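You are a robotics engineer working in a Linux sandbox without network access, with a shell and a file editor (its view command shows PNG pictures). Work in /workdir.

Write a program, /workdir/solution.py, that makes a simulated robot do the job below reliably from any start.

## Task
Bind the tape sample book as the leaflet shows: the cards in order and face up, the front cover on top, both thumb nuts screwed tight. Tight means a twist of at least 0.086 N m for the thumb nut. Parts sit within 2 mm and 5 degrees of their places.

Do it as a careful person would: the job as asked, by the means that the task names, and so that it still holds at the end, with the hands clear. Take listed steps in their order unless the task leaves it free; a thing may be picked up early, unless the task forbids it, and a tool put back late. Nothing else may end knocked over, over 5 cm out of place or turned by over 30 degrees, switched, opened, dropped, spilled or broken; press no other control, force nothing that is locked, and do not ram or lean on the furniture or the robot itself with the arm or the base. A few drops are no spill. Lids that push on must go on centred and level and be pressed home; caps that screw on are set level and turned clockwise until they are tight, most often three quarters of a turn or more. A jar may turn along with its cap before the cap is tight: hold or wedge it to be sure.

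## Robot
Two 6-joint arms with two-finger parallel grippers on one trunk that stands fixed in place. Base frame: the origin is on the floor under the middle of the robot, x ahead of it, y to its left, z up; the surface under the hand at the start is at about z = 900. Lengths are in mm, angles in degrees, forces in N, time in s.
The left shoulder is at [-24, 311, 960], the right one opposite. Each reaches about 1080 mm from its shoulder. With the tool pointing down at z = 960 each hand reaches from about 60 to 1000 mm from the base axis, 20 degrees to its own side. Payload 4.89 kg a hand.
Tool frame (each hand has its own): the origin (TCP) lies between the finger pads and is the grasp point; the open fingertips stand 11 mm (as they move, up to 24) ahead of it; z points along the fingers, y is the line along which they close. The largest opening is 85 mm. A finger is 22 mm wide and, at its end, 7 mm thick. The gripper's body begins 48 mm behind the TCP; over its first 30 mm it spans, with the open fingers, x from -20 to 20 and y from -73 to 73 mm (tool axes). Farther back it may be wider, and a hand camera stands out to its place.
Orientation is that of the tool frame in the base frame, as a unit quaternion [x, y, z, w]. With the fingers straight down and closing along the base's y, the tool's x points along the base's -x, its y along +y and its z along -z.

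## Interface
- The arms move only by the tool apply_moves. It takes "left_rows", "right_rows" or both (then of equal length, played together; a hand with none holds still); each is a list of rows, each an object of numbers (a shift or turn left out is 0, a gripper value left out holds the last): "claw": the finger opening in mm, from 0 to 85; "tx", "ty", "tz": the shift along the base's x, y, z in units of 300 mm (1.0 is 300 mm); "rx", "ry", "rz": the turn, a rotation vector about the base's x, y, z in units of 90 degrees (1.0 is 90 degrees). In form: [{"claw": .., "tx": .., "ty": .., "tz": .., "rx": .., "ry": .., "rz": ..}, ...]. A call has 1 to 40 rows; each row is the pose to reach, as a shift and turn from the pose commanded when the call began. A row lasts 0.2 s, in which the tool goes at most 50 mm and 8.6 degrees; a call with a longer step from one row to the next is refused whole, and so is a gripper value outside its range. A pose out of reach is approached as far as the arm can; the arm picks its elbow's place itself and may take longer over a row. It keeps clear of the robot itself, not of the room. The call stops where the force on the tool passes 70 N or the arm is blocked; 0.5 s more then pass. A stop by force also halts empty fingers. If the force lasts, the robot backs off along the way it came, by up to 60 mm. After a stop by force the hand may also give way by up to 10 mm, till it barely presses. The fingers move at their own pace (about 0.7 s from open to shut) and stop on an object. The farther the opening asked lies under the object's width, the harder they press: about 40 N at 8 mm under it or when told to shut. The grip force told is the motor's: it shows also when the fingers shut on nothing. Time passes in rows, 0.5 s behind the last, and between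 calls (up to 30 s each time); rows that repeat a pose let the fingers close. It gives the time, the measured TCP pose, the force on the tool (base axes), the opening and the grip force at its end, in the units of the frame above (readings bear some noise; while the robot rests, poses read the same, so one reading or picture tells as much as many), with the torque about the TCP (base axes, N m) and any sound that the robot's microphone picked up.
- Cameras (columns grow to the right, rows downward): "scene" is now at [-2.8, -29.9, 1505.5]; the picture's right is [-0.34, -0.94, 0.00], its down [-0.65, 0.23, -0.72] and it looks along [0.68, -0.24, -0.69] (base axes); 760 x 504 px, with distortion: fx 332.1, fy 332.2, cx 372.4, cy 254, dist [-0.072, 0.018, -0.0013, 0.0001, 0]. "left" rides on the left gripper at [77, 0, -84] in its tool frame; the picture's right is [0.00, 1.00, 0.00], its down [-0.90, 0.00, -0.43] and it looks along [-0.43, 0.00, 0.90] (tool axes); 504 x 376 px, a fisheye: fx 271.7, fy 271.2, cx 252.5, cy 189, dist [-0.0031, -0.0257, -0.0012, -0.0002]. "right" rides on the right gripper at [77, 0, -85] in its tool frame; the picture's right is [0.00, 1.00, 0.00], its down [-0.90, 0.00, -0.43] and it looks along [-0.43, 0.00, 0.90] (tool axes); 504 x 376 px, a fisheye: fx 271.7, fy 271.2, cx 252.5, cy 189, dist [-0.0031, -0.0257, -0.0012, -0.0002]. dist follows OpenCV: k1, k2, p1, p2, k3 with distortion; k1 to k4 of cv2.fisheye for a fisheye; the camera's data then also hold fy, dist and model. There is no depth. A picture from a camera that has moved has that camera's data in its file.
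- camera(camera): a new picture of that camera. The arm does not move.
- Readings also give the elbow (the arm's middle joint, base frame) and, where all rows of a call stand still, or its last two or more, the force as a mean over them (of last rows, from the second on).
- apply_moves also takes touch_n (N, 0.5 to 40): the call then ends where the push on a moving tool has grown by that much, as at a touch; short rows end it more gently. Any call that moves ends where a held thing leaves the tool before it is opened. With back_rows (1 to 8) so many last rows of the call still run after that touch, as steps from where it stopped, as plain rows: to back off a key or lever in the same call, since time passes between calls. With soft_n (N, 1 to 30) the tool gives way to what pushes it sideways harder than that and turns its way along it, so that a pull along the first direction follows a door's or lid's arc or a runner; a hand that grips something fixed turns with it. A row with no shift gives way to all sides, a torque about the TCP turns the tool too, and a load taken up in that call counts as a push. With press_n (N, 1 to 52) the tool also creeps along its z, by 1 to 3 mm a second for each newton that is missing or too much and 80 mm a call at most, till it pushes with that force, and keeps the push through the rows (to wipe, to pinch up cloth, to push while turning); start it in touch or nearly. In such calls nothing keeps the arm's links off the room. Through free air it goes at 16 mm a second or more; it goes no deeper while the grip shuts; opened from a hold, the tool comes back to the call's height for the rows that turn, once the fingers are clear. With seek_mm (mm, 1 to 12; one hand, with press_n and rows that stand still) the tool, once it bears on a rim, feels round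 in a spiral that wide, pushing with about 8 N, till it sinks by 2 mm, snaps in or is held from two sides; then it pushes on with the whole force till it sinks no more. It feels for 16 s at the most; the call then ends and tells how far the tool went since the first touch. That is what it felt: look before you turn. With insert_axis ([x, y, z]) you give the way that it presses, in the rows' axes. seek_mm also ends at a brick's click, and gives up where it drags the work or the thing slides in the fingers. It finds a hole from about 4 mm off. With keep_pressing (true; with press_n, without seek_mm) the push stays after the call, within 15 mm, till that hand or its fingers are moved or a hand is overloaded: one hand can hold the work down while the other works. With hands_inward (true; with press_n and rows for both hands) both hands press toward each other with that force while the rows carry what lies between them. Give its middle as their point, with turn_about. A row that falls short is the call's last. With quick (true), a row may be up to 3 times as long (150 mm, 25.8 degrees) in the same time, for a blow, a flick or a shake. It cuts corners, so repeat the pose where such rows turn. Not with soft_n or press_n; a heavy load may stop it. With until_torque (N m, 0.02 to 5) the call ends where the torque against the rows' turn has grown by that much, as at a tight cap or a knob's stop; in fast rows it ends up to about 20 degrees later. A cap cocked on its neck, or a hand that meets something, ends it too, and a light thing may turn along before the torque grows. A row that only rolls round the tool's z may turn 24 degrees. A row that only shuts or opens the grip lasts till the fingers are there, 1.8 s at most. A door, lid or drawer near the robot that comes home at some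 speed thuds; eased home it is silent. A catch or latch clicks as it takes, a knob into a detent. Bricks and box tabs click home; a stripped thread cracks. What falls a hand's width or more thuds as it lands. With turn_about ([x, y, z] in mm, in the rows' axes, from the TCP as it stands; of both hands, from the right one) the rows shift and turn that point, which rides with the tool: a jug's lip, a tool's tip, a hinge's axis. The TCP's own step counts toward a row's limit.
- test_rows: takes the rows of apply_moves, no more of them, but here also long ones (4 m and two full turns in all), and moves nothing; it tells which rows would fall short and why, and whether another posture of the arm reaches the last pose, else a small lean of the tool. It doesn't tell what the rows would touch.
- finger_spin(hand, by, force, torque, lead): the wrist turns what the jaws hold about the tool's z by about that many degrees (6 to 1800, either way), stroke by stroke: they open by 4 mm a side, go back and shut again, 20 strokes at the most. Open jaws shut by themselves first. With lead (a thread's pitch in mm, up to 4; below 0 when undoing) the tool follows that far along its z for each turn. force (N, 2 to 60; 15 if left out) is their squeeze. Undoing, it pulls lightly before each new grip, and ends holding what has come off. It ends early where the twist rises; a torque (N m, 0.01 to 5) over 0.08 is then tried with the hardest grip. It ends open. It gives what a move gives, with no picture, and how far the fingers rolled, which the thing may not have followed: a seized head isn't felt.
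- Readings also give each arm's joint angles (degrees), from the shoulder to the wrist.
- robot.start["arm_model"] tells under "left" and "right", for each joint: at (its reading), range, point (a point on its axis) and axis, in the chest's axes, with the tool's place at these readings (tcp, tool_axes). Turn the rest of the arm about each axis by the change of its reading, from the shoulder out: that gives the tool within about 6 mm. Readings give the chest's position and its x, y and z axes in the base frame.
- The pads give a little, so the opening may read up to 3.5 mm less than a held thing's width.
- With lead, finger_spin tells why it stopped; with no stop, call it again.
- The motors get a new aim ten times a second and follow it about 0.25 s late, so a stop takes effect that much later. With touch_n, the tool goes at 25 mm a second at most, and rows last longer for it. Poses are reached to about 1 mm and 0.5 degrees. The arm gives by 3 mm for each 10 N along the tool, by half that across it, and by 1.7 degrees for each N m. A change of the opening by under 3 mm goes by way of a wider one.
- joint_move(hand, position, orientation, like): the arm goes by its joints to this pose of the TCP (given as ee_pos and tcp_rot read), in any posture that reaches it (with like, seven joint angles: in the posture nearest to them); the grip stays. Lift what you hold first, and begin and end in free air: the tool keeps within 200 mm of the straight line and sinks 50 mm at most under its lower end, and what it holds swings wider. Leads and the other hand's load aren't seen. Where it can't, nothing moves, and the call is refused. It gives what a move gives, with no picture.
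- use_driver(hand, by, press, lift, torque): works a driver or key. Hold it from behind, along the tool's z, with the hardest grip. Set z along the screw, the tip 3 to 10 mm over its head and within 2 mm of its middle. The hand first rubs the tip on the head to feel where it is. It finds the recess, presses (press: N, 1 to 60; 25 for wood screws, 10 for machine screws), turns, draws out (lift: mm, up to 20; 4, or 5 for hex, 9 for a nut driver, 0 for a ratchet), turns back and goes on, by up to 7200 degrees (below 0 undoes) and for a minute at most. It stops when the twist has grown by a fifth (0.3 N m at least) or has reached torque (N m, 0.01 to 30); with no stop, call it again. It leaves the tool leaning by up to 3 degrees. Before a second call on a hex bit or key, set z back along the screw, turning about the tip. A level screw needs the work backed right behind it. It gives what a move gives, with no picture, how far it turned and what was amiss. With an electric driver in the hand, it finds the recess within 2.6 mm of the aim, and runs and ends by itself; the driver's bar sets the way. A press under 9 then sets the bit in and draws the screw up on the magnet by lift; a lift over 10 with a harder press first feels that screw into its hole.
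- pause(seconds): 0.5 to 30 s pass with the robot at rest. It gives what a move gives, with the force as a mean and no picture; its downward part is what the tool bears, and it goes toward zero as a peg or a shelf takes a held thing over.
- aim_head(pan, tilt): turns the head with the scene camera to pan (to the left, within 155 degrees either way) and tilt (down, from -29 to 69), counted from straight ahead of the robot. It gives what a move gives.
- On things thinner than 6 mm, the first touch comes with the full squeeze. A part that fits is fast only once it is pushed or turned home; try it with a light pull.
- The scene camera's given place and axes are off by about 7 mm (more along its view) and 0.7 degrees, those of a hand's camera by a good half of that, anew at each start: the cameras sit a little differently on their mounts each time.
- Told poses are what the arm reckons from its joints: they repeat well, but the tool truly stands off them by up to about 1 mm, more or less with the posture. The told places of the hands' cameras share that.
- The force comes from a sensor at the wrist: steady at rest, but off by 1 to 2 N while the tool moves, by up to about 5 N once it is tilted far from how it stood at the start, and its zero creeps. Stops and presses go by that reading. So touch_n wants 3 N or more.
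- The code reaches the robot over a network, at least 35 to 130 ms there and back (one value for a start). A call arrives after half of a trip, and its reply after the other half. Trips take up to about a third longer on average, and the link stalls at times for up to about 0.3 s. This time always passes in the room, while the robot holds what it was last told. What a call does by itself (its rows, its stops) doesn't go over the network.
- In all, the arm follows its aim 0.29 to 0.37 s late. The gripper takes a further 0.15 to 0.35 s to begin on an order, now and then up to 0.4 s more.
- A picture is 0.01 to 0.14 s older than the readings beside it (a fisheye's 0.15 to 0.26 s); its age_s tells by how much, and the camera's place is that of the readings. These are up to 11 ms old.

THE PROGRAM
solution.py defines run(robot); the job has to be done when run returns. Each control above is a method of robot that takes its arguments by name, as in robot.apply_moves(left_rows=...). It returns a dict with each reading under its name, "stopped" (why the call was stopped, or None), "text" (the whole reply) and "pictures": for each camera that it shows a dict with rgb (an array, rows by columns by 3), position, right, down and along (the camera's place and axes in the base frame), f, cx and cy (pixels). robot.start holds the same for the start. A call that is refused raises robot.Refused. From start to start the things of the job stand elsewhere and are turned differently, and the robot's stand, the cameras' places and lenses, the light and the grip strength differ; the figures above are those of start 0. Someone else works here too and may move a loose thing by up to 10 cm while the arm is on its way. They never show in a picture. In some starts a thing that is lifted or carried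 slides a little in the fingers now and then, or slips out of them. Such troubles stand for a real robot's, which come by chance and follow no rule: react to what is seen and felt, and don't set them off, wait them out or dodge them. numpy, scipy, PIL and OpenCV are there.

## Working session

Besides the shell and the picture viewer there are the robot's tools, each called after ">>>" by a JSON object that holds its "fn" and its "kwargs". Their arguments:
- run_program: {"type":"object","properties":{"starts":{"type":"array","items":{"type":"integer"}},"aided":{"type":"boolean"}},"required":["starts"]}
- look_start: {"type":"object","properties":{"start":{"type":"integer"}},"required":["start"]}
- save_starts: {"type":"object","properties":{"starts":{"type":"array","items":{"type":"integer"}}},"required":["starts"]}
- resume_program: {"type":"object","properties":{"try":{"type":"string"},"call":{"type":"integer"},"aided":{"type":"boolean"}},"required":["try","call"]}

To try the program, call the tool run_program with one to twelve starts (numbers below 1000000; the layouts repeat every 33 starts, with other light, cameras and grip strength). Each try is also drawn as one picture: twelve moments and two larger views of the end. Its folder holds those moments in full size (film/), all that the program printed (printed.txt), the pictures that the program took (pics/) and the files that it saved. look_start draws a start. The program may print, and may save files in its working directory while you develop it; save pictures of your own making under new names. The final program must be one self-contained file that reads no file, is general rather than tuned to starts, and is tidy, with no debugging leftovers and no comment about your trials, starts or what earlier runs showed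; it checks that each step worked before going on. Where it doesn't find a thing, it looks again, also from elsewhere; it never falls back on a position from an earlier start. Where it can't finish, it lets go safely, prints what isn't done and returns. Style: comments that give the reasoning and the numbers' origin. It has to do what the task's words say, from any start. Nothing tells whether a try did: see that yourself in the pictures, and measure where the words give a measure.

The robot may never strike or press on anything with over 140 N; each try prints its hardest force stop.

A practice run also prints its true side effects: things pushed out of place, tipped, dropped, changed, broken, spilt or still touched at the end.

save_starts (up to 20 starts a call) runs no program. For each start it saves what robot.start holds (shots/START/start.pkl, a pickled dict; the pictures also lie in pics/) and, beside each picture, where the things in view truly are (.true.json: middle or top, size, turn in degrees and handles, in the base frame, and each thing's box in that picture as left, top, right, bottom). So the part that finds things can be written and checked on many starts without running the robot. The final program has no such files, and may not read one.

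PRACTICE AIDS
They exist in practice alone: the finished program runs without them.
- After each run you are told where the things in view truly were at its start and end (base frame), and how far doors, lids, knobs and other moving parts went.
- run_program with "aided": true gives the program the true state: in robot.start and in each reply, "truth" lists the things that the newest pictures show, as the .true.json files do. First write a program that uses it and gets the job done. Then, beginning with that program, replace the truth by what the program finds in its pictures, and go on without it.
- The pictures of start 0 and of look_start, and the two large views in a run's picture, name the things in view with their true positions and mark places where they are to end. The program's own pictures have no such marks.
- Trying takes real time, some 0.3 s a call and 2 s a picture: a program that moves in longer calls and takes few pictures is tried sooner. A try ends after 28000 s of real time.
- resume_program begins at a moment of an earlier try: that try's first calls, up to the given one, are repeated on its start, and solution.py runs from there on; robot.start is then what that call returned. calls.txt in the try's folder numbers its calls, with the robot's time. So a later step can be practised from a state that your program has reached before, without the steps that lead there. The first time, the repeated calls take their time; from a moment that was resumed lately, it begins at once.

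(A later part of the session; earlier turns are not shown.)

>>> {"fn": "run_program", "kwargs": {"starts": [1,2,3,5,7,8,24,25,27,29,30,32], "aided": true}}

```text
start 1: the program ran to its end; ended at 137 s after 74 calls; force stops 0; side effects: none; picture: runs/020_start1/film.png
truly, at the start (base frame, mm): back cover middle [669.0, -387.0, 918.0], turned 175.0 degrees; red swatch card middle [478.0, -313.0, 915.0], turned -179.0 degrees; orange swatch card middle [859.0, -394.0, 915.0], turned 178.0 degrees; yellow swatch card middle [482.0, -489.0, 915.0], turned -179.0 degrees; green swatch card middle [866.0, -218.0, 915.0], turned 178.0 degrees; blue swatch card middle [476.0, -225.0, 915.0], turned -179.0 degrees; purple swatch card middle [856.0, -482.0, 915.0], turned 178.0 degrees; pink swatch card middle [480.0, -401.0, 915.0], turned -179.0 degrees; front cover middle [862.0, -310.0, 916.0], turned 178.0 degrees; thumb nut middle [736.0, -255.0, 906.0], turned 164.0 degrees; thumb nut middle [657.0, -297.0, 906.0], turned 164.0 degrees; sample book leaflet middle [650.0, -641.0, 1033.0], turned 179.0 degrees; card rest middle [479.0, -357.0, 907.0], turned -179.0 degrees
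truly, at the end (base frame, mm): back cover middle [669.0, -387.0, 918.0], turned 175.0 degrees; red swatch card middle [670.0, -384.0, 905.0], turned 175.0 degrees; orange swatch card middle [690.0, -317.0, 909.0], turned -175.0 degrees; yellow swatch card middle [482.0, -489.0, 915.0], turned -179.0 degrees; green swatch card middle [866.0, -219.0, 915.0], turned 178.0 degrees; blue swatch card middle [476.0, -225.0, 915.0], turned -179.0 degrees; purple swatch card middle [856.0, -482.0, 915.0], turned 178.0 degrees; pink swatch card middle [480.0, -401.0, 915.0], turned -179.0 degrees; front cover middle [862.0, -310.0, 916.0], turned 178.0 degrees; thumb nut middle [736.0, -255.0, 906.0], turned 164.0 degrees; thumb nut middle [657.0, -295.0, 906.0], turned 163.0 degrees; card rest middle [861.0, -351.0, 907.0], turned 178.0 degrees; card rest middle [479.0, -357.0, 907.0], turned -179.0 degrees; top drawer middle [600.0, -375.0, 779.0], slid to 0.0 (shut 0.0, open 475.0); sample book leaflet middle [650.0, -641.0, 1033.0], turned 179.0 degrees
truly, parts that move: top drawer slides from 0 (shut) to 475 (open) mm: 0 at the start, 0 to 0 on the way, 0 at the end; second drawer slides from 0 (shut) to 475 (open) mm: 0 at the start, 0 to 0 on the way, 0 at the end
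Trouble: stopped in row 9 (right hand): the held thing left the tool; the commanded pose is now the measured one
Trouble: the orange sheet lies out of the arm's reach
Trouble: the orange sheet lies out of the arm's reach
Trouble: the orange sheet lies out of the arm's reach
Trouble: the orange sheet lies out of the arm's reach
Trouble: the orange sheet lies out of the arm's reach
Trouble: the orange sheet lies out of the arm's reach
Trouble: the orange sheet lies out of the arm's reach
Not done: put on the orange sheet, put on the yellow sheet, put on the green sheet, put on the blue sheet, put on the purple sheet, put on the pink sheet, put on the front sheet, screw on nut 1, screw on nut 2, tighten nut 1, tighten nut 2

start 2: the program ran to its end; ended at 1376 s after 591 calls; force stops 0; side effects: none; picture: runs/020_start2/film.png
truly, at the start (base frame, mm): back cover middle [649.0, -310.0, 918.0], turned 143.0 degrees; red swatch card middle [356.0, -223.0, 915.0], turned 173.0 degrees; orange swatch card middle [861.0, -302.0, 915.0], turned -179.0 degrees; yellow swatch card middle [335.0, -398.0, 915.0], turned 173.0 degrees; green swatch card middle [858.0, -126.0, 915.0], turned -179.0 degrees; blue swatch card middle [367.0, -136.0, 915.0], turned 173.0 degrees; purple swatch card middle [862.0, -390.0, 915.0], turned -179.0 degrees; pink swatch card middle [346.0, -310.0, 915.0], turned 173.0 degrees; front cover middle [860.0, -218.0, 916.0], turned -179.0 degrees; thumb nut middle [742.0, -210.0, 906.0], turned -74.0 degrees; thumb nut middle [614.0, -124.0, 906.0], turned 149.0 degrees; sample book leaflet middle [656.0, -542.0, 1033.0], turned -179.0 degrees; card rest middle [351.0, -267.0, 907.0], turned 173.0 degrees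; top drawer middle [550.0, -275.0, 779.0], slid to 0.0 (shut 0.0, open 475.0); card rest middle [860.0, -259.0, 907.0], turned -179.0 degrees
truly, at the end (base frame, mm): back cover middle [656.0, -314.0, 918.0], turned 165.0 degrees; red swatch card middle [657.0, -311.0, 905.0], turned 165.0 degrees; orange swatch card middle [657.0, -311.0, 908.0], turned 165.0 degrees; yellow swatch card middle [657.0, -311.0, 911.0], turned 165.0 degrees; green swatch card middle [657.0, -311.0, 914.0], turned 165.0 degrees; blue swatch card middle [657.0, -311.0, 917.0], turned 165.0 degrees; purple swatch card middle [657.0, -311.0, 920.0], turned 165.0 degrees; pink swatch card middle [657.0, -311.0, 923.0], turned 165.0 degrees; front cover middle [656.0, -314.0, 927.0], turned 165.0 degrees; thumb nut middle [603.0, -317.0, 935.0], turned 35.0 degrees; thumb nut middle [700.0, -344.0, 935.0], turned -96.0 degrees; sample book leaflet middle [656.0, -542.0, 1033.0], turned -179.0 degrees; top drawer middle [550.0, -275.0, 779.0], slid to 0.0 (shut 0.0, open 475.0); card rest middle [351.0, -267.0, 907.0], turned 173.0 degrees; card rest middle [860.0, -259.0, 907.0], turned -179.0 degrees
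truly, parts that move: top drawer slides from 0 (shut) to 475 (open) mm: 0 at the start, 0 to 0 on the way, 0 at the end; second drawer slides from 0 (shut) to 475 (open) mm: 0 at the start, 0 to 0 on the way, 0 at the end
Nut 1 bears a twist of 0.10 N m.
Nut 1 bears a twist of 0.18 N m.
Nut 2 bears a twist of 0.13 N m.
Nut 2 bears a twist of 0.11 N m.
Nut 2 bears a twist of 0.10 N m.
Nut 2 bears a twist of 0.12 N m.
Nut 2 bears a twist of 0.05 N m.
Nut 2 bears a twist of 0.10 N m.
Nut 2 bears a twist of 0.14 N m.
The book is bound and both nuts are tight.

start 3: the program ran to its end; ended at 908 s after 418 calls; force stops 0; side effects: none; picture: runs/020_start3/film.png
truly, at the start (base frame, mm): back cover middle [682.0, -274.0, 918.0], turned -71.0 degrees; red swatch card middle [469.0, -203.0, 915.0], turned -179.0 degrees; orange swatch card middle [839.0, -299.0, 915.0], turned -179.0 degrees; yellow swatch card middle [474.0, -379.0, 915.0], turned -179.0 degrees; green swatch card middle [836.0, -123.0, 915.0], turned -179.0 degrees; blue swatch card middle [467.0, -115.0, 915.0], turned -179.0 degrees; purple swatch card middle [841.0, -387.0, 915.0], turned -179.0 degrees; pink swatch card middle [471.0, -291.0, 915.0], turned -179.0 degrees; front cover middle [838.0, -214.0, 916.0], turned -179.0 degrees; thumb nut middle [590.0, -234.0, 906.0], turned 165.0 degrees; thumb nut middle [667.0, -131.0, 906.0], turned -19.0 degrees; card rest middle [470.0, -248.0, 907.0], turned -179.0 degrees; sample book leaflet middle [629.0, -548.0, 1033.0], turned 180.0 degrees; top drawer middle [550.0, -275.0, 779.0], slid to 0.0 (shut 0.0, open 475.0)
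truly, at the end (base frame, mm): back cover middle [685.0, -271.0, 918.0], turned -77.0 degrees; red swatch card middle [681.0, -272.0, 905.0], turned -77.0 degrees; orange swatch card middle [681.0, -272.0, 908.0], turned -77.0 degrees; yellow swatch card middle [681.0, -272.0, 911.0], turned -77.0 degrees; green swatch card middle [682.0, -272.0, 914.0], turned -77.0 degrees; blue swatch card middle [682.0, -272.0, 917.0], turned -77.0 degrees; purple swatch card middle [681.0, -271.0, 920.0], turned -77.0 degrees; pink swatch card middle [682.0, -271.0, 923.0], turned -77.0 degrees; front cover middle [685.0, -271.0, 927.0], turned -77.0 degrees; thumb nut middle [714.0, -316.0, 935.0], turned -104.0 degrees; thumb nut middle [690.0, -219.0, 936.0], turned 71.0 degrees; card rest middle [838.0, -255.0, 907.0], turned -179.0 degrees; card rest middle [470.0, -248.0, 907.0], turned -179.0 degrees; top drawer middle [550.0, -275.0, 779.0], slid to 0.0 (shut 0.0, open 475.0); sample book leaflet middle [629.0, -548.0, 1033.0], turned 180.0 degrees; second drawer middle [550.0, -275.0, 635.0], slid to 0.0 (shut 0.0, open 475.0)
truly, parts that move: top drawer slides from 0 (shut) to 475 (open) mm: 0 at the start, 0 to 0 on the way, 0 at the end; second drawer slides from 0 (shut) to 475 (open) mm: 0 at the start, 0 to 0 on the way, 0 at the end
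Trouble: stopped in row 11 (right hand): the held thing left the tool; the commanded pose is now the measured one
Trouble: stopped in row 20 (right hand): the held thing left the tool; the commanded pose is now the measured one
Trouble: stopped in row 7 (right hand): the held thing left the tool; the commanded pose is now the measured one
Trouble: the nut has slid in the fingers
Trouble: the left arm fell short
Trouble: the left arm fell short
Trouble: the left arm fell short
Trouble: the left arm fell short
Trouble: the left arm fell short
Trouble: the left arm fell short
Trouble: the left arm fell short
Trouble: the left arm fell short
Trouble: the left arm fell short
The hands could not be cleared: the left arm fell short
Not done: tighten nut 1, tighten nut 2

start 5: the program ran to its end; ended at 907 s after 589 calls; force stops 0; side effects: none; picture: runs/020_start5/film.png
truly, at the start (base frame, mm): back cover middle [629.0, -400.0, 918.0], turned 173.0 degrees; red swatch card middle [334.0, -313.0, 915.0], turned -174.0 degrees; orange swatch card middle [830.0, -385.0, 915.0], turned -178.0 degrees; yellow swatch card middle [352.0, -488.0, 915.0], turned -174.0 degrees; green swatch card middle [824.0, -209.0, 915.0], turned -178.0 degrees; blue swatch card middle [325.0, -225.0, 915.0], turned -174.0 degrees; purple swatch card middle [834.0, -473.0, 915.0], turned -178.0 degrees; pink swatch card middle [343.0, -400.0, 915.0], turned -174.0 degrees; front cover middle [827.0, -300.0, 916.0], turned -178.0 degrees; thumb nut middle [514.0, -339.0, 906.0], turned -175.0 degrees; thumb nut middle [442.0, -329.0, 906.0], turned 169.0 degrees; card rest middle [339.0, -357.0, 907.0], turned -174.0 degrees
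truly, at the end (base frame, mm): back cover middle [632.0, -402.0, 918.0], turned 172.0 degrees; red swatch card middle [632.0, -398.0, 905.0], turned 172.0 degrees; orange swatch card middle [632.0, -398.0, 908.0], turned 172.0 degrees; yellow swatch card middle [632.0, -399.0, 911.0], turned 172.0 degrees; green swatch card middle [632.0, -398.0, 914.0], turned 172.0 degrees; blue swatch card middle [632.0, -398.0, 917.0], turned 172.0 degrees; purple swatch card middle [632.0, -398.0, 920.0], turned 172.0 degrees; pink swatch card middle [632.0, -399.0, 927.0], turned 172.0 degrees; front cover middle [631.0, -402.0, 930.0], turned 172.0 degrees; thumb nut middle [514.0, -339.0, 906.0], turned -175.0 degrees; thumb nut middle [442.0, -329.0, 906.0], turned 169.0 degrees; sample book leaflet middle [585.0, -640.0, 1033.0], turned 180.0 degrees; card rest middle [829.0, -341.0, 907.0], turned -178.0 degrees; top drawer middle [500.0, -375.0, 779.0], slid to 0.0 (shut 0.0, open 475.0); card rest middle [339.0, -357.0, 907.0], turned -174.0 degrees
truly, parts that move: top drawer slides from 0 (shut) to 475 (open) mm: 0 at the start, 0 to 0 on the way, 0 at the end; second drawer slides from 0 (shut) to 475 (open) mm: 0 at the start, 0 to 0 on the way, 0 at the end
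Trouble: stopped in row 9 (right hand): the held thing left the tool; the commanded pose is now the measured one
Trouble: the yellow sheet doesn't go onto the posts
Trouble: the yellow sheet doesn't go onto the posts
Trouble: the yellow sheet doesn't go onto the posts
Not done: put on the front sheet, screw on nut 1, screw on nut 2, tighten nut 1, tighten nut 2

start 7: the program ran to its end; ended at 698 s after 436 calls; force stops 0; side effects: none; picture: runs/020_start7/film.png
truly, at the start (base frame, mm): back cover middle [594.0, -460.0, 918.0], turned 166.0 degrees; red swatch card middle [313.0, -346.0, 915.0], turned -171.0 degrees; orange swatch card middle [811.0, -427.0, 915.0], turned 178.0 degrees; yellow swatch card middle [340.0, -520.0, 915.0], turned -171.0 degrees; green swatch card middle [818.0, -252.0, 915.0], turned 178.0 degrees; blue swatch card middle [299.0, -259.0, 915.0], turned -171.0 degrees; purple swatch card middle [808.0, -515.0, 915.0], turned 178.0 degrees; pink swatch card middle [326.0, -433.0, 915.0], turned -171.0 degrees; front cover middle [815.0, -343.0, 916.0], turned 178.0 degrees; thumb nut middle [633.0, -314.0, 906.0], turned 164.0 degrees; thumb nut middle [506.0, -318.0, 906.0], turned -78.0 degrees; card rest middle [320.0, -390.0, 907.0], turned -171.0 degrees; top drawer middle [500.0, -425.0, 779.0], slid to 0.0 (shut 0.0, open 475.0)
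truly, at the end (base frame, mm): back cover middle [594.0, -461.0, 918.0], turned 166.0 degrees; red swatch card middle [595.0, -457.0, 905.0], turned 166.0 degrees; orange swatch card middle [596.0, -458.0, 908.0], turned 166.0 degrees; yellow swatch card middle [596.0, -458.0, 911.0], turned 166.0 degrees; green swatch card middle [596.0, -458.0, 914.0], turned 166.0 degrees; blue swatch card middle [596.0, -458.0, 917.0], turned 166.0 degrees; purple swatch card middle [595.0, -457.0, 920.0], turned 166.0 degrees; pink swatch card middle [595.0, -457.0, 923.0], turned 166.0 degrees; front cover middle [594.0, -460.0, 926.0], turned 166.0 degrees; thumb nut middle [634.0, -316.0, 909.0], turned -124.0 degrees; thumb nut middle [510.0, -321.0, 906.0], turned -27.0 degrees; card rest middle [320.0, -390.0, 907.0], turned -171.0 degrees; top drawer middle [500.0, -425.0, 779.0], slid to 0.0 (shut 0.0, open 475.0); card rest middle [813.0, -384.0, 907.0], turned 178.0 degrees; sample book leaflet middle [712.0, -691.0, 1033.0], turned -180.0 degrees
truly, parts that move: top drawer slides from 0 (shut) to 475 (open) mm: 0 at the start, 0 to 0 on the way, 0 at the end; second drawer slides from 0 (shut) to 475 (open) mm: 0 at the start, 0 to 0 on the way, 0 at the end
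Trouble: the book isn't where it was
Trouble: the book isn't where it was
Trouble: the book isn't where it was
Trouble: the book isn't where it was
Trouble: the book isn't where it was
Trouble: the book isn't where it was
Trouble: the book isn't where it was
Trouble: the book isn't where it was
Trouble: the book isn't where it was
Not done: screw on nut 1, screw on nut 2, tighten nut 1, tighten nut 2

start 8: the program ran to its end; ended at 573 s after 327 calls; force stops 0; side effects: none; picture: runs/020_start8/film.png
truly, at the start (base frame, mm): back cover middle [581.0, -307.0, 918.0], turned -6.0 degrees; red swatch card middle [376.0, -212.0, 915.0], turned -175.0 degrees; orange swatch card middle [839.0, -285.0, 915.0], turned -171.0 degrees; yellow swatch card middle [392.0, -387.0, 915.0], turned -175.0 degrees; green swatch card middle [812.0, -112.0, 915.0], turned -171.0 degrees; blue swatch card middle [369.0, -124.0, 915.0], turned -175.0 degrees; purple swatch card middle [853.0, -372.0, 915.0], turned -171.0 degrees; pink swatch card middle [384.0, -299.0, 915.0], turned -175.0 degrees; front cover middle [826.0, -202.0, 916.0], turned -171.0 degrees; thumb nut middle [620.0, -204.0, 906.0], turned -143.0 degrees; thumb nut middle [565.0, -134.0, 906.0], turned -165.0 degrees; card rest middle [380.0, -256.0, 907.0], turned -175.0 degrees; sample book leaflet middle [640.0, -544.0, 1033.0], turned 180.0 degrees
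truly, at the end (base frame, mm): back cover middle [580.0, -310.0, 918.0], turned -19.0 degrees; red swatch card middle [580.0, -313.0, 905.0], turned -19.0 degrees; orange swatch card middle [579.0, -312.0, 917.0], turned -19.0 degrees; yellow swatch card middle [392.0, -387.0, 915.0], turned -175.0 degrees; green swatch card middle [812.0, -112.0, 915.0], turned -171.0 degrees; blue swatch card middle [369.0, -124.0, 915.0], turned -175.0 degrees; purple swatch card middle [853.0, -372.0, 915.0], turned -171.0 degrees; pink swatch card middle [384.0, -299.0, 915.0], turned -175.0 degrees; front cover middle [826.0, -202.0, 916.0], turned -171.0 degrees; thumb nut middle [620.0, -204.0, 906.0], turned -143.0 degrees; thumb nut middle [565.0, -134.0, 906.0], turned -165.0 degrees; sample book leaflet middle [640.0, -544.0, 1033.0], turned 180.0 degrees; card rest middle [832.0, -243.0, 907.0], turned -171.0 degrees
truly, parts that move: top drawer slides from 0 (shut) to 475 (open) mm: 0 at the start, 0 to 0 on the way, 0 at the end; second drawer slides from 0 (shut) to 475 (open) mm: 0 at the start, 0 to 0 on the way, 0 at the end
Trouble: the orange sheet isn't in the hand as it should be
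Trouble: the red sheet is nowhere to be seen face up
Trouble: the red sheet is nowhere to be seen face up
Trouble: the red sheet is nowhere to be seen face up
Trouble: the red sheet is nowhere to be seen face up
Trouble: the red sheet is nowhere to be seen face up
Trouble: the red sheet is nowhere to be seen face up
Trouble: the red sheet is nowhere to be seen face up
Trouble: the red sheet is nowhere to be seen face up
Not done: put on the orange sheet, put on the yellow sheet, put on the green sheet, put on the blue sheet, put on the purple sheet, put on the pink sheet, put on the front sheet, screw on nut 1, screw on nut 2, tighten nut 1, tighten nut 2

start 24: the program ran to its end; ended at 1002 s after 516 calls; force stops 0; side effects: none; picture: runs/020_start24/film.png
truly, at the start (base frame, mm): back cover middle [661.0, -369.0, 918.0], turned -146.0 degrees; red swatch card middle [463.0, -312.0, 915.0], turned 172.0 degrees; orange swatch card middle [912.0, -392.0, 915.0], turned 162.0 degrees; yellow swatch card middle [440.0, -486.0, 915.0], turned 172.0 degrees; green swatch card middle [967.0, -225.0, 915.0], turned 162.0 degrees; blue swatch card middle [475.0, -225.0, 915.0], turned 172.0 degrees; purple swatch card middle [884.0, -476.0, 915.0], turned 162.0 degrees; pink swatch card middle [451.0, -399.0, 915.0], turned 172.0 degrees; front cover middle [939.0, -312.0, 916.0], turned 162.0 degrees; thumb nut middle [748.0, -228.0, 906.0], turned -161.0 degrees; thumb nut middle [763.0, -267.0, 906.0], turned -152.0 degrees; card rest middle [457.0, -356.0, 907.0], turned 172.0 degrees; sample book leaflet middle [665.0, -646.0, 1033.0], turned -179.0 degrees; top drawer middle [600.0, -375.0, 779.0], slid to 0.0 (shut 0.0,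 open 475.0)
truly, at the end (base frame, mm): back cover middle [663.0, -370.0, 918.0], turned -150.0 degrees; red swatch card middle [661.0, -367.0, 905.0], turned -151.0 degrees; orange swatch card middle [661.0, -367.0, 908.0], turned -151.0 degrees; yellow swatch card middle [661.0, -367.0, 911.0], turned -150.0 degrees; green swatch card middle [662.0, -367.0, 914.0], turned -150.0 degrees; blue swatch card middle [661.0, -367.0, 917.0], turned -151.0 degrees; purple swatch card middle [661.0, -367.0, 920.0], turned -151.0 degrees; pink swatch card middle [662.0, -367.0, 923.0], turned -150.0 degrees; front cover middle [663.0, -370.0, 927.0], turned -150.0 degrees; thumb nut middle [715.0, -360.0, 936.0], turned -70.0 degrees; thumb nut middle [807.0, -222.0, 906.0], turned -149.0 degrees; card rest middle [926.0, -351.0, 907.0], turned 162.0 degrees; top drawer middle [600.0, -375.0, 779.0], slid to 0.0 (shut 0.0, open 475.0); card rest middle [457.0, -356.0, 907.0], turned 172.0 degrees
truly, parts that move: top drawer slides from 0 (shut) to 475 (open) mm: 0 at the start, 0 to 0 on the way, 0 at the end; second drawer slides from 0 (shut) to 475 (open) mm: 0 at the start, 0 to 0 on the way, 0 at the end
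Trouble: stopped in row 7 (right hand): the held thing left the tool; the commanded pose is now the measured one
Trouble: the book isn't where it was
Trouble: the book isn't where it was
Trouble: the book isn't where it was
Trouble: the book isn't where it was
Trouble: the fingers closed to 9.9 mm, which isn't a nut
Trouble: the book isn't where it was
Trouble: the book isn't where it was
Trouble: the book isn't where it was
Trouble: the book isn't where it was
Not done: screw on nut 2, tighten nut 1, tighten nut 2

start 25: the program ran to its end; ended at 137 s after 69 calls; force stops 0; side effects: none; picture: runs/020_start25/film.png
truly, at the start (base frame, mm): back cover middle [627.0, -233.0, 918.0], turned -4.0 degrees; red swatch card middle [371.0, -229.0, 915.0], turned 174.0 degrees; orange swatch card middle [904.0, -300.0, 915.0], turned 174.0 degrees; yellow swatch card middle [353.0, -404.0, 915.0], turned 174.0 degrees; green swatch card middle [923.0, -125.0, 915.0], turned 174.0 degrees; blue swatch card middle [379.0, -141.0, 915.0], turned 174.0 degrees; purple swatch card middle [894.0, -387.0, 915.0], turned 174.0 degrees; pink swatch card middle [362.0, -317.0, 915.0], turned 174.0 degrees; front cover middle [913.0, -216.0, 916.0], turned 174.0 degrees; thumb nut middle [766.0, -232.0, 906.0], turned -153.0 degrees; thumb nut middle [483.0, -277.0, 906.0], turned -169.0 degrees; sample book leaflet middle [687.0, -549.0, 1033.0], turned -180.0 degrees; card rest middle [366.0, -273.0, 907.0], turned 174.0 degrees; top drawer middle [550.0, -275.0, 779.0], slid to 0.0 (shut 0.0, open 475.0)
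truly, at the end (base frame, mm): back cover middle [626.0, -233.0, 918.0], turned -4.0 degrees; red swatch card middle [626.0, -237.0, 905.0], turned -4.0 degrees; orange swatch card middle [904.0, -300.0, 915.0], turned 174.0 degrees; yellow swatch card middle [353.0, -404.0, 915.0], turned 174.0 degrees; green swatch card middle [923.0, -125.0, 915.0], turned 174.0 degrees; blue swatch card middle [379.0, -141.0, 915.0], turned 174.0 degrees; purple swatch card middle [894.0, -387.0, 915.0], turned 174.0 degrees; pink swatch card middle [362.0, -317.0, 915.0], turned 174.0 degrees; front cover middle [913.0, -216.0, 916.0], turned 174.0 degrees; thumb nut middle [766.0, -232.0, 906.0], turned -153.0 degrees; thumb nut middle [483.0, -277.0, 906.0], turned -169.0 degrees; top drawer middle [550.0, -275.0, 779.0], slid to 0.0 (shut 0.0, open 475.0); card rest middle [366.0, -273.0, 907.0], turned 174.0 degrees; sample book leaflet middle [687.0, -549.0, 1033.0], turned -180.0 degrees; card rest middle [909.0, -256.0, 907.0], turned 174.0 degrees
truly, parts that move: top drawer slides from 0 (shut) to 475 (open) mm: 0 at the start, 0 to 0 on the way, 0 at the end; second drawer slides from 0 (shut) to 475 (open) mm: 0 at the start, 0 to 0 on the way, 0 at the end
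Trouble: the orange sheet lies out of the arm's reach
Trouble: the orange sheet lies out of the arm's reach
Trouble: the orange sheet lies out of the arm's reach
Trouble: the orange sheet lies out of the arm's reach
Trouble: the orange sheet lies out of the arm's reach
Trouble: the orange sheet lies out of the arm's reach
Trouble: the orange sheet lies out of the arm's reach
Trouble: the orange sheet lies out of the arm's reach
Trouble: the orange sheet lies out of the arm's reach
Not done: put on the orange sheet, put on the yellow sheet, put on the green sheet, put on the blue sheet, put on the purple sheet, put on the pink sheet, put on the front sheet, screw on nut 1, screw on nut 2, tighten nut 1, tighten nut 2

start 27: the program ran to its end; ended at 1468 s after 587 calls; force stops 0; side effects: none; picture: runs/020_start27/film.png
truly, at the start (base frame, mm): back cover middle [641.0, -393.0, 918.0], turned 20.0 degrees; red swatch card middle [418.0, -314.0, 915.0], turned 174.0 degrees; orange swatch card middle [827.0, -388.0, 915.0], turned -173.0 degrees; yellow swatch card middle [398.0, -489.0, 915.0], turned 174.0 degrees; green swatch card middle [806.0, -213.0, 915.0], turned -173.0 degrees; blue swatch card middle [427.0, -227.0, 915.0], turned 174.0 degrees; purple swatch card middle [838.0, -475.0, 915.0], turned -173.0 degrees; pink swatch card middle [408.0, -402.0, 915.0], turned 174.0 degrees; front cover middle [817.0, -304.0, 916.0], turned -173.0 degrees; thumb nut middle [604.0, -203.0, 906.0], turned 27.0 degrees; thumb nut middle [610.0, -315.0, 906.0], turned -154.0 degrees; card rest middle [413.0, -358.0, 907.0], turned 174.0 degrees; sample book leaflet middle [611.0, -650.0, 1033.0], turned 179.0 degrees; top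 drawer middle [500.0, -375.0, 779.0], slid to 0.0 (shut 0.0, open 475.0)
truly, at the end (base frame, mm): back cover middle [635.0, -388.0, 918.0], turned 30.0 degrees; red swatch card middle [637.0, -391.0, 905.0], turned 30.0 degrees; orange swatch card middle [637.0, -391.0, 908.0], turned 30.0 degrees; yellow swatch card middle [637.0, -391.0, 911.0], turned 30.0 degrees; green swatch card middle [637.0, -391.0, 914.0], turned 30.0 degrees; blue swatch card middle [637.0, -391.0, 917.0], turned 30.0 degrees; purple swatch card middle [637.0, -391.0, 920.0], turned 30.0 degrees; pink swatch card middle [637.0, -391.0, 923.0], turned 30.0 degrees; front cover middle [635.0, -388.0, 927.0], turned 30.0 degrees; thumb nut middle [670.0, -348.0, 935.0], turned 140.0 degrees; thumb nut middle [584.0, -399.0, 935.0], turned -48.0 degrees; card rest middle [822.0, -345.0, 907.0], turned -173.0 degrees; card rest middle [413.0, -358.0, 907.0], turned 174.0 degrees; sample book leaflet middle [611.0, -650.0, 1033.0], turned 179.0 degrees; top drawer middle [500.0, -375.0, 779.0], slid to 0.0 (shut 0.0, open 475.0)
truly, parts that move: top drawer slides from 0 (shut) to 475 (open) mm: 0 at the start, 0 to 0 on the way, 0 at the end; second drawer slides from 0 (shut) to 475 (open) mm: 0 at the start, 0 to 0 on the way, 0 at the end
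Trouble: the fingers closed to 8.8 mm, which isn't a nut
Nut 1 bears a twist of 0.11 N m.
Nut 1 bears a twist of 0.07 N m.
Nut 1 bears a twist of 0.06 N m.
Nut 1 bears a twist of 0.18 N m.
Nut 2 bears a twist of 0.15 N m.
The book is bound and both nuts are tight.

start 29: the program ran to its end; ended at 145 s after 70 calls; force stops 0; side effects: none; picture: runs/020_start29/film.png
truly, at the start (base frame, mm): back cover middle [621.0, -394.0, 918.0], turned 14.0 degrees; red swatch card middle [338.0, -352.0, 915.0], turned 169.0 degrees; orange swatch card middle [825.0, -447.0, 915.0], turned -173.0 degrees; yellow swatch card middle [303.0, -525.0, 915.0], turned 169.0 degrees; green swatch card middle [804.0, -272.0, 915.0], turned -173.0 degrees; blue swatch card middle [355.0, -266.0, 915.0], turned 169.0 degrees; purple swatch card middle [836.0, -534.0, 915.0], turned -173.0 degrees; pink swatch card middle [321.0, -439.0, 915.0], turned 169.0 degrees; front cover middle [815.0, -363.0, 916.0], turned -173.0 degrees; thumb nut middle [647.0, -314.0, 906.0], turned 177.0 degrees; thumb nut middle [578.0, -289.0, 906.0], turned 43.0 degrees; card rest middle [329.0, -396.0, 907.0], turned 169.0 degrees; sample book leaflet middle [590.0, -694.0, 1033.0], turned 180.0 degrees; top drawer middle [500.0, -425.0, 779.0], slid to 0.0 (shut 0.0, open 475.0)
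truly, at the end (base frame, mm): back cover middle [622.0, -394.0, 918.0], turned 13.0 degrees; red swatch card middle [622.0, -397.0, 905.0], turned 14.0 degrees; orange swatch card middle [825.0, -447.0, 915.0], turned -173.0 degrees; yellow swatch card middle [303.0, -525.0, 915.0], turned 169.0 degrees; green swatch card middle [804.0, -272.0, 915.0], turned -173.0 degrees; blue swatch card middle [355.0, -266.0, 915.0], turned 169.0 degrees; purple swatch card middle [836.0, -534.0, 915.0], turned -173.0 degrees; pink swatch card middle [321.0, -439.0, 915.0], turned 169.0 degrees; front cover middle [815.0, -363.0, 916.0], turned -173.0 degrees; thumb nut middle [647.0, -314.0, 906.0], turned 177.0 degrees; thumb nut middle [578.0, -289.0, 906.0], turned 43.0 degrees; card rest middle [820.0, -404.0, 907.0], turned -173.0 degrees; sample book leaflet middle [590.0, -694.0, 1033.0], turned 180.0 degrees; top drawer middle [500.0, -425.0, 779.0], slid to 0.0 (shut 0.0, open 475.0); card rest middle [329.0, -396.0, 907.0], turned 169.0 degrees
truly, parts that move: top drawer slides from 0 (shut) to 475 (open) mm: 0 at the start, 0 to 0 on the way, 0 at the end; second drawer slides from 0 (shut) to 475 (open) mm: 0 at the start, 0 to 0 on the way, 0 at the end
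Trouble: the orange sheet lies out of the arm's reach
Trouble: the orange sheet lies out of the arm's reach
Trouble: the orange sheet lies out of the arm's reach
Trouble: the orange sheet lies out of the arm's reach
Trouble: the orange sheet lies out of the arm's reach
Trouble: the orange sheet lies out of the arm's reach
Trouble: the orange sheet lies out of the arm's reach
Trouble: the orange sheet lies out of the arm's reach
Trouble: the orange sheet lies out of the arm's reach
Not done: put on the orange sheet, put on the yellow sheet, put on the green sheet, put on the blue sheet, put on the purple sheet, put on the pink sheet, put on the front sheet, screw on nut 1, screw on nut 2, tighten nut 1, tighten nut 2

start 30: the program ran to its end; ended at 251 s after 146 calls; force stops 0; side effects: none; picture: runs/020_start30/film.png
truly, at the start (base frame, mm): back cover middle [647.0, -336.0, 918.0], turned 97.0 degrees; red swatch card middle [513.0, -259.0, 915.0], turned 167.0 degrees; orange swatch card middle [848.0, -349.0, 915.0], turned -174.0 degrees; yellow swatch card middle [473.0, -430.0, 915.0], turned 167.0 degrees; green swatch card middle [831.0, -174.0, 915.0], turned -174.0 degrees; blue swatch card middle [533.0, -173.0, 915.0], turned 167.0 degrees; purple swatch card middle [856.0, -436.0, 915.0], turned -174.0 degrees; pink swatch card middle [493.0, -345.0, 915.0], turned 167.0 degrees; front cover middle [839.0, -265.0, 916.0], turned -174.0 degrees; thumb nut middle [719.0, -278.0, 906.0], turned -104.0 degrees; thumb nut middle [732.0, -320.0, 906.0], turned -150.0 degrees; card rest middle [503.0, -302.0, 907.0], turned 167.0 degrees; sample book leaflet middle [679.0, -599.0, 1033.0], turned -179.0 degrees
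truly, at the end (base frame, mm): back cover middle [647.0, -336.0, 918.0], turned 97.0 degrees; red swatch card middle [513.0, -258.0, 915.0], turned 167.0 degrees; orange swatch card middle [848.0, -349.0, 915.0], turned -174.0 degrees; yellow swatch card middle [473.0, -430.0, 915.0], turned 167.0 degrees; green swatch card middle [831.0, -174.0, 915.0], turned -174.0 degrees; blue swatch card middle [533.0, -173.0, 915.0], turned 167.0 degrees; purple swatch card middle [856.0, -436.0, 915.0], turned -174.0 degrees; pink swatch card middle [493.0, -345.0, 915.0], turned 167.0 degrees; front cover middle [839.0, -265.0, 916.0], turned -174.0 degrees; thumb nut middle [719.0, -278.0, 906.0], turned -104.0 degrees; thumb nut middle [732.0, -320.0, 906.0], turned -150.0 degrees; card rest middle [503.0, -302.0, 907.0], turned 167.0 degrees; top drawer middle [600.0, -325.0, 779.0], slid to 0.0 (shut 0.0, open 475.0); card rest middle [843.0, -306.0, 907.0], turned -174.0 degrees; sample book leaflet middle [679.0, -599.0, 1033.0], turned -179.0 degrees
truly, parts that move: top drawer slides from 0 (shut) to 475 (open) mm: 0 at the start, 0 to 0 on the way, 0 at the end; second drawer slides from 0 (shut) to 475 (open) mm: 0 at the start, 0 to 0 on the way, 0 at the end
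Trouble: the book isn't where it was
Trouble: the book isn't where it was
Trouble: the book isn't where it was
Trouble: the book isn't where it was
Trouble: the book isn't where it was
Trouble: the book isn't where it was
Trouble: the book isn't where it was
Trouble: the book isn't where it was
Trouble: the book isn't where it was
Not done: put on the red sheet, put on the orange sheet, put on the yellow sheet, put on the green sheet, put on the blue sheet, put on the purple sheet, put on the pink sheet, put on the front sheet, screw on nut 1, screw on nut 2, tighten nut 1, tighten nut 2

start 32: the program ran to its end; ended at 1022 s after 390 calls; force stops 0; side effects: none; picture: runs/020_start32/film.png
truly, at the start (base frame, mm): back cover middle [559.0, -380.0, 918.0], turned -16.0 degrees; red swatch card middle [343.0, -239.0, 915.0], turned -179.0 degrees; orange swatch card middle [873.0, -340.0, 915.0], turned -176.0 degrees; yellow swatch card middle [346.0, -415.0, 915.0], turned -179.0 degrees; green swatch card middle [862.0, -164.0, 915.0], turned -176.0 degrees; blue swatch card middle [342.0, -151.0, 915.0], turned -179.0 degrees; purple swatch card middle [879.0, -428.0, 915.0], turned -176.0 degrees; pink swatch card middle [345.0, -327.0, 915.0], turned -179.0 degrees; front cover middle [868.0, -256.0, 916.0], turned -176.0 degrees; thumb nut middle [585.0, -215.0, 906.0], turned -167.0 degrees; thumb nut middle [471.0, -197.0, 906.0], turned -95.0 degrees; card rest middle [344.0, -284.0, 907.0], turned -179.0 degrees; sample book leaflet middle [590.0, -594.0, 1033.0], turned 180.0 degrees
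truly, at the end (base frame, mm): back cover middle [559.0, -379.0, 918.0], turned 23.0 degrees; red swatch card middle [561.0, -383.0, 905.0], turned 23.0 degrees; orange swatch card middle [561.0, -383.0, 908.0], turned 23.0 degrees; yellow swatch card middle [561.0, -383.0, 911.0], turned 23.0 degrees; green swatch card middle [560.0, -382.0, 914.0], turned 24.0 degrees; blue swatch card middle [561.0, -382.0, 917.0], turned 23.0 degrees; purple swatch card middle [561.0, -382.0, 920.0], turned 23.0 degrees; pink swatch card middle [561.0, -382.0, 923.0], turned 23.0 degrees; front cover middle [559.0, -379.0, 927.0], turned 23.0 degrees; thumb nut middle [598.0, -343.0, 935.0], turned -17.0 degrees; thumb nut middle [506.0, -383.0, 935.0], turned 56.0 degrees; top drawer middle [500.0, -325.0, 779.0], slid to 0.0 (shut 0.0, open 475.0); card rest middle [344.0, -284.0, 907.0], turned -179.0 degrees; sample book leaflet middle [590.0, -594.0, 1033.0], turned 180.0 degrees; card rest middle [870.0, -296.0, 907.0], turned -176.0 degrees; second drawer middle [500.0, -325.0, 635.0], slid to 0.0 (shut 0.0, open 475.0)
truly, parts that move: top drawer slides from 0 (shut) to 475 (open) mm: 0 at the start, 0 to 0 on the way, 0 at the end; second drawer slides from 0 (shut) to 475 (open) mm: 0 at the start, 0 to 0 on the way, 0 at the end
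Nut 1 bears a twist of 0.18 N m.
Trouble: the left arm fell short
Trouble: the left arm fell short
Trouble: the left arm fell short
Trouble: the left arm fell short
Trouble: the left arm fell short
Trouble: the left arm fell short
Trouble: the left arm fell short
Trouble: the left arm fell short
Trouble: the left arm fell short
The hands could not be cleared: the left arm fell short
Not done: tighten nut 2
```

```bash
cd /workdir; sed -n 1,200p runs/020_start1/log.txt | cut -c1-230 | sed -n 60,140p
```

```text
34 camera look<thread<transfer<bind 11
      TRUE red swatch card [669.0, -384.0, 932.0] 175.0 0
      Fit in_hand red [ 669.45 -387.14  933.99] yaw 175.14 tilt 0.55 share 1.00 [22, 22, 31, 20]
35 t69 R apply lower<transfer<bind<_p [669.7, -387.7, 926.2] F [0.1, 0.3, -0.2] Mz 0.02 w 51.9 j -9.6 -4.7  
36 t70 R apply set_claw<transfer<bind<_p [669.7, -387.7, 926.3] F [0.4, 0.4, -0.1] Mz 0.02 w 68.0 j -9.6 -4.7  
37 t72 R apply move<travel<close_look<sight [668.8, -387.1, 957.1] F [0.0, 0.1, 0.0] Mz 0.01 w 84.7 j -9.5 -4.7  
38 camera look<close_look<sight<bind 12
      TRUE red swatch card [670.0, -384.0, 905.0] 175.0 0
      Fit close_look red [ 669.65 -387.35  907.27] yaw 175.18 tilt 0.54 share 0.95 [22, 20, 42, 39]
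      Fit settled red [ 669.65 -387.36  907.31] yaw 175.17 tilt 0.63 share 0.95 [22, 20, 42, 39]
STEP bind orange
39 t74 R apply move<travel<close_look<sight [669.8, -387.6, 957.0] F [0.5, 0.4, 0.2] Mz 0.02 w 84.7 j -9.8 -4.9  
40 camera look<close_look<sight<sight_book 13
      Fit close_look red [ 669.88 -387.24  907.33] yaw 175.18 tilt 0.11 share 0.95 [22, 20, 42, 39]
      Fit settled red [ 669.88 -387.24  907.33] yaw 175.17 tilt 0.10 share 0.95 [22, 20, 42, 39]
41 t75 R apply move<travel<close_look<sight [669.5, -387.6, 965.5] F [0.1, 0.5, -0.6] Mz 0.02 w 84.7 j -9.8 -4.9  
42 t77 R apply travel<close_look<sight<bind [859.1, -396.8, 967.0] F [0.0, 0.1, 0.0] Mz 0.01 w 84.7 j -7.9 -5.8  
43 camera look<close_look<sight<bind 14
      TRUE letter i block [1259.0, -393.0, 916.0] -173.0 0
      Fit close_look orange [ 859.28 -397.35  917.66] yaw 177.68 tilt 0.60 share 1.00 [22, 22, 47, 40]
      Fit settled orange [ 859.28 -397.37  917.66] yaw 177.68 tilt 0.41 share 1.00 [22, 22, 47, 40]
44 t79 R apply move<travel<close_on<transfer [859.8, -396.9, 947.7] F [0.3, 0.3, -0.3] Mz 0.01 w 68.0 j -7.9 -5.7  
45 t81 R apply lower<close_on<transfer<bind [859.5, -396.8, 932.3] F [0.2, 0.3, 0.2] Mz 0.01 w 68.0 j -7.9 -5.7  
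46 t83 R apply set_claw<close_on<transfer<bind [859.4, -396.8, 932.5] F [0.4, 0.1, 2.7] Mz 0.02 w 51.9 j -8.1 -5.9  
47 t85 R apply move<travel<transfer<bind [858.9, -396.7, 975.3] F [0.3, 0.6, -0.2] Mz 0.0 w 51.9 j -8.1 -5.9  
48 t88 R apply travel<transfer<bind<_p [682.0, -311.2, 980.2] F [0.1, 0.0, -0.2] Mz 0.02 w 42.9 j -2.3 2.7 STOP stopped in row 9 (right hand): the held thing left the tool; the commanded pose is now the measured  
PRINT Trouble: stopped in row 9 (right hand): the held thing left the tool; the commanded pose is now the measured one
49 t89 R pause rest<let_go<_p [681.9, -311.0, 980.1] F [0.0, 0.3, -0.1] Mz 0.02 w 44.0 j -2.3 2.7  
50 t91 R apply travel<close_look<sight<sight_book [670.1, -387.2, 956.2] F [0.2, -0.1, 0.5] Mz 0.02 w 85.1 j -9.7 -4.8  
51 camera look<close_look<sight<sight_book 15
      TRUE orange swatch card [690.0, -317.0, 909.0] -175.0 15
      Fit close_look red [ 669.81 -387.29  907.04] yaw 175.17 tilt 0.27 share 0.95 [22, 20, 43, 39]
      Fit settled red [ 669.81 -387.28  907.04] yaw 175.17 tilt 0.22 share 0.95 [22, 20, 43, 39]
52 t92 R apply move<travel<close_look<sight [669.9, -387.1, 966.2] F [0.0, 0.2, 0.0] Mz 0.02 w 85.1 j -9.7 -4.8  
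53 t94 R apply travel<close_look<sight<bind [859.7, -397.0, 966.3] F [-0.3, -0.2, -0.6] Mz 0.03 w 85.1 j -7.9 -5.7  
54 camera look<close_look<sight<bind 16
      Fit close_look orange [ 859.28 -397.37  917.  ] yaw 177.68 tilt 0.00 share 0.00 [0, 0, 0, 0]
55 t99 R apply travel<survey<search<sight [369.7, -300.2, 1129.9] F [0.2, 0.0, 0.2] Mz 0.01 w 85.1 j -2.8 -3.0  
56 camera look<survey<search<sight 17
57 t101 R apply travel<survey<search<sight [520.7, -300.1, 1129.6] F [-0.2, 0.5, 0.2] Mz 0.01 w 85.1 j -1.8 -2.1  
58 camera look<survey<search<sight 18
59 t103 R apply travel<survey<search<sight [680.2, -299.6, 1129.7] F [0.2, -0.4, -0.3] Mz 0.01 w 85.1 j -1.2 -0.9  
60 camera look<survey<search<sight 19
61 t105 R apply travel<survey<search<sight [819.6, -300.1, 1129.6] F [1.2, 0.5, 0.2] Mz -0.01 w 85.1 j -1.1 -1.1  
62 camera look<survey<search<sight 20
63 t108 R apply travel<close_look<sight<bind [691.6, -324.0, 960.1] F [-1.0, 0.2, -0.1] Mz -0.01 w 85.1 j -8.8 -13.8  
64 camera look<close_look<sight<bind 21
      Fit close_look orange [ 690.97 -320.24  910.32] yaw -175.43 tilt 16.08 share 1.00 [22, 22, 47, 40]
PRINT Trouble: the orange sheet lies out of the arm's reach
65 t112 R pause rest<let_go<_p [691.6, -324.0, 960.1] F [-1.2, 0.4, 0.1] Mz -0.03 w 85.1 j -8.8 -13.7  
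66 t113 R apply set_claw<let_go<_p [691.5, -324.0, 960.1] F [-1.3, 0.4, -0.1] Mz -0.04 w 85.1 j -8.8 -13.7  
67 t115 R apply move<rise<let_go<_p [691.6, -324.0, 977.4] F [-1.0, 0.2, 0.6] Mz -0.03 w 85.1 j -8.8 -13.7  
PRINT Trouble: the orange sheet lies out of the arm's reach
68 t118 R pause rest<let_go<_p [691.5, -324.0, 977.3] F [-1.3, -0.5, 0.4] Mz -0.04 w 85.1 j -8.8 -13.7  
PRINT Trouble: the orange sheet lies out of the arm's reach
69 t121 R pause rest<let_go<_p [691.5, -324.0, 977.3] F [-1.3, -0.2, 0.3] Mz -0.03 w 85.1 j -8.8 -13.7  
PRINT Trouble: the orange sheet lies out of the arm's reach
70 t125 R pause rest<let_go<_p [691.5, -324.0, 977.3] F [-1.3, -0.1, 0.4] Mz -0.04 w 85.1 j -8.8 -13.7  
PRINT Trouble: the orange sheet lies out of the arm's reach
71 t128 R pause rest<let_go<_p [691.5, -324.0, 977.3] F [-1.3, -0.3, 0.4] Mz -0.04 w 85.1 j -8.8 -13.7  
PRINT Trouble: the orange sheet lies out of the arm's reach
72 t132 R pause rest<let_go<_p [691.5, -324.0, 977.3] F [-1.1, 0.0, 0.1] Mz -0.03 w 85.1 j -8.8 -13.7  
PRINT Trouble: the orange sheet lies out of the arm's reach
73 t135 R pause rest<let_go<withdraw [691.5, -324.0, 977.3] F [-1.1, 0.1, 0.3] Mz -0.03 w 85.1 j -8.8 -13.7  
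74 t137 R apply move<withdraw [691.2, -324.2, 1079.9] F [-0.6, 0.2, -0.4] Mz -0.01 w 85.1 j -8.8 -13.7  
PRINT Not done: put on the orange sheet, put on the yellow sheet, put on the green sheet, put on the blue sheet, put on the purple sheet, put on the pink sheet, put on the front sheet, screw on nut 1, screw on nut 2, tighten nut 1
```

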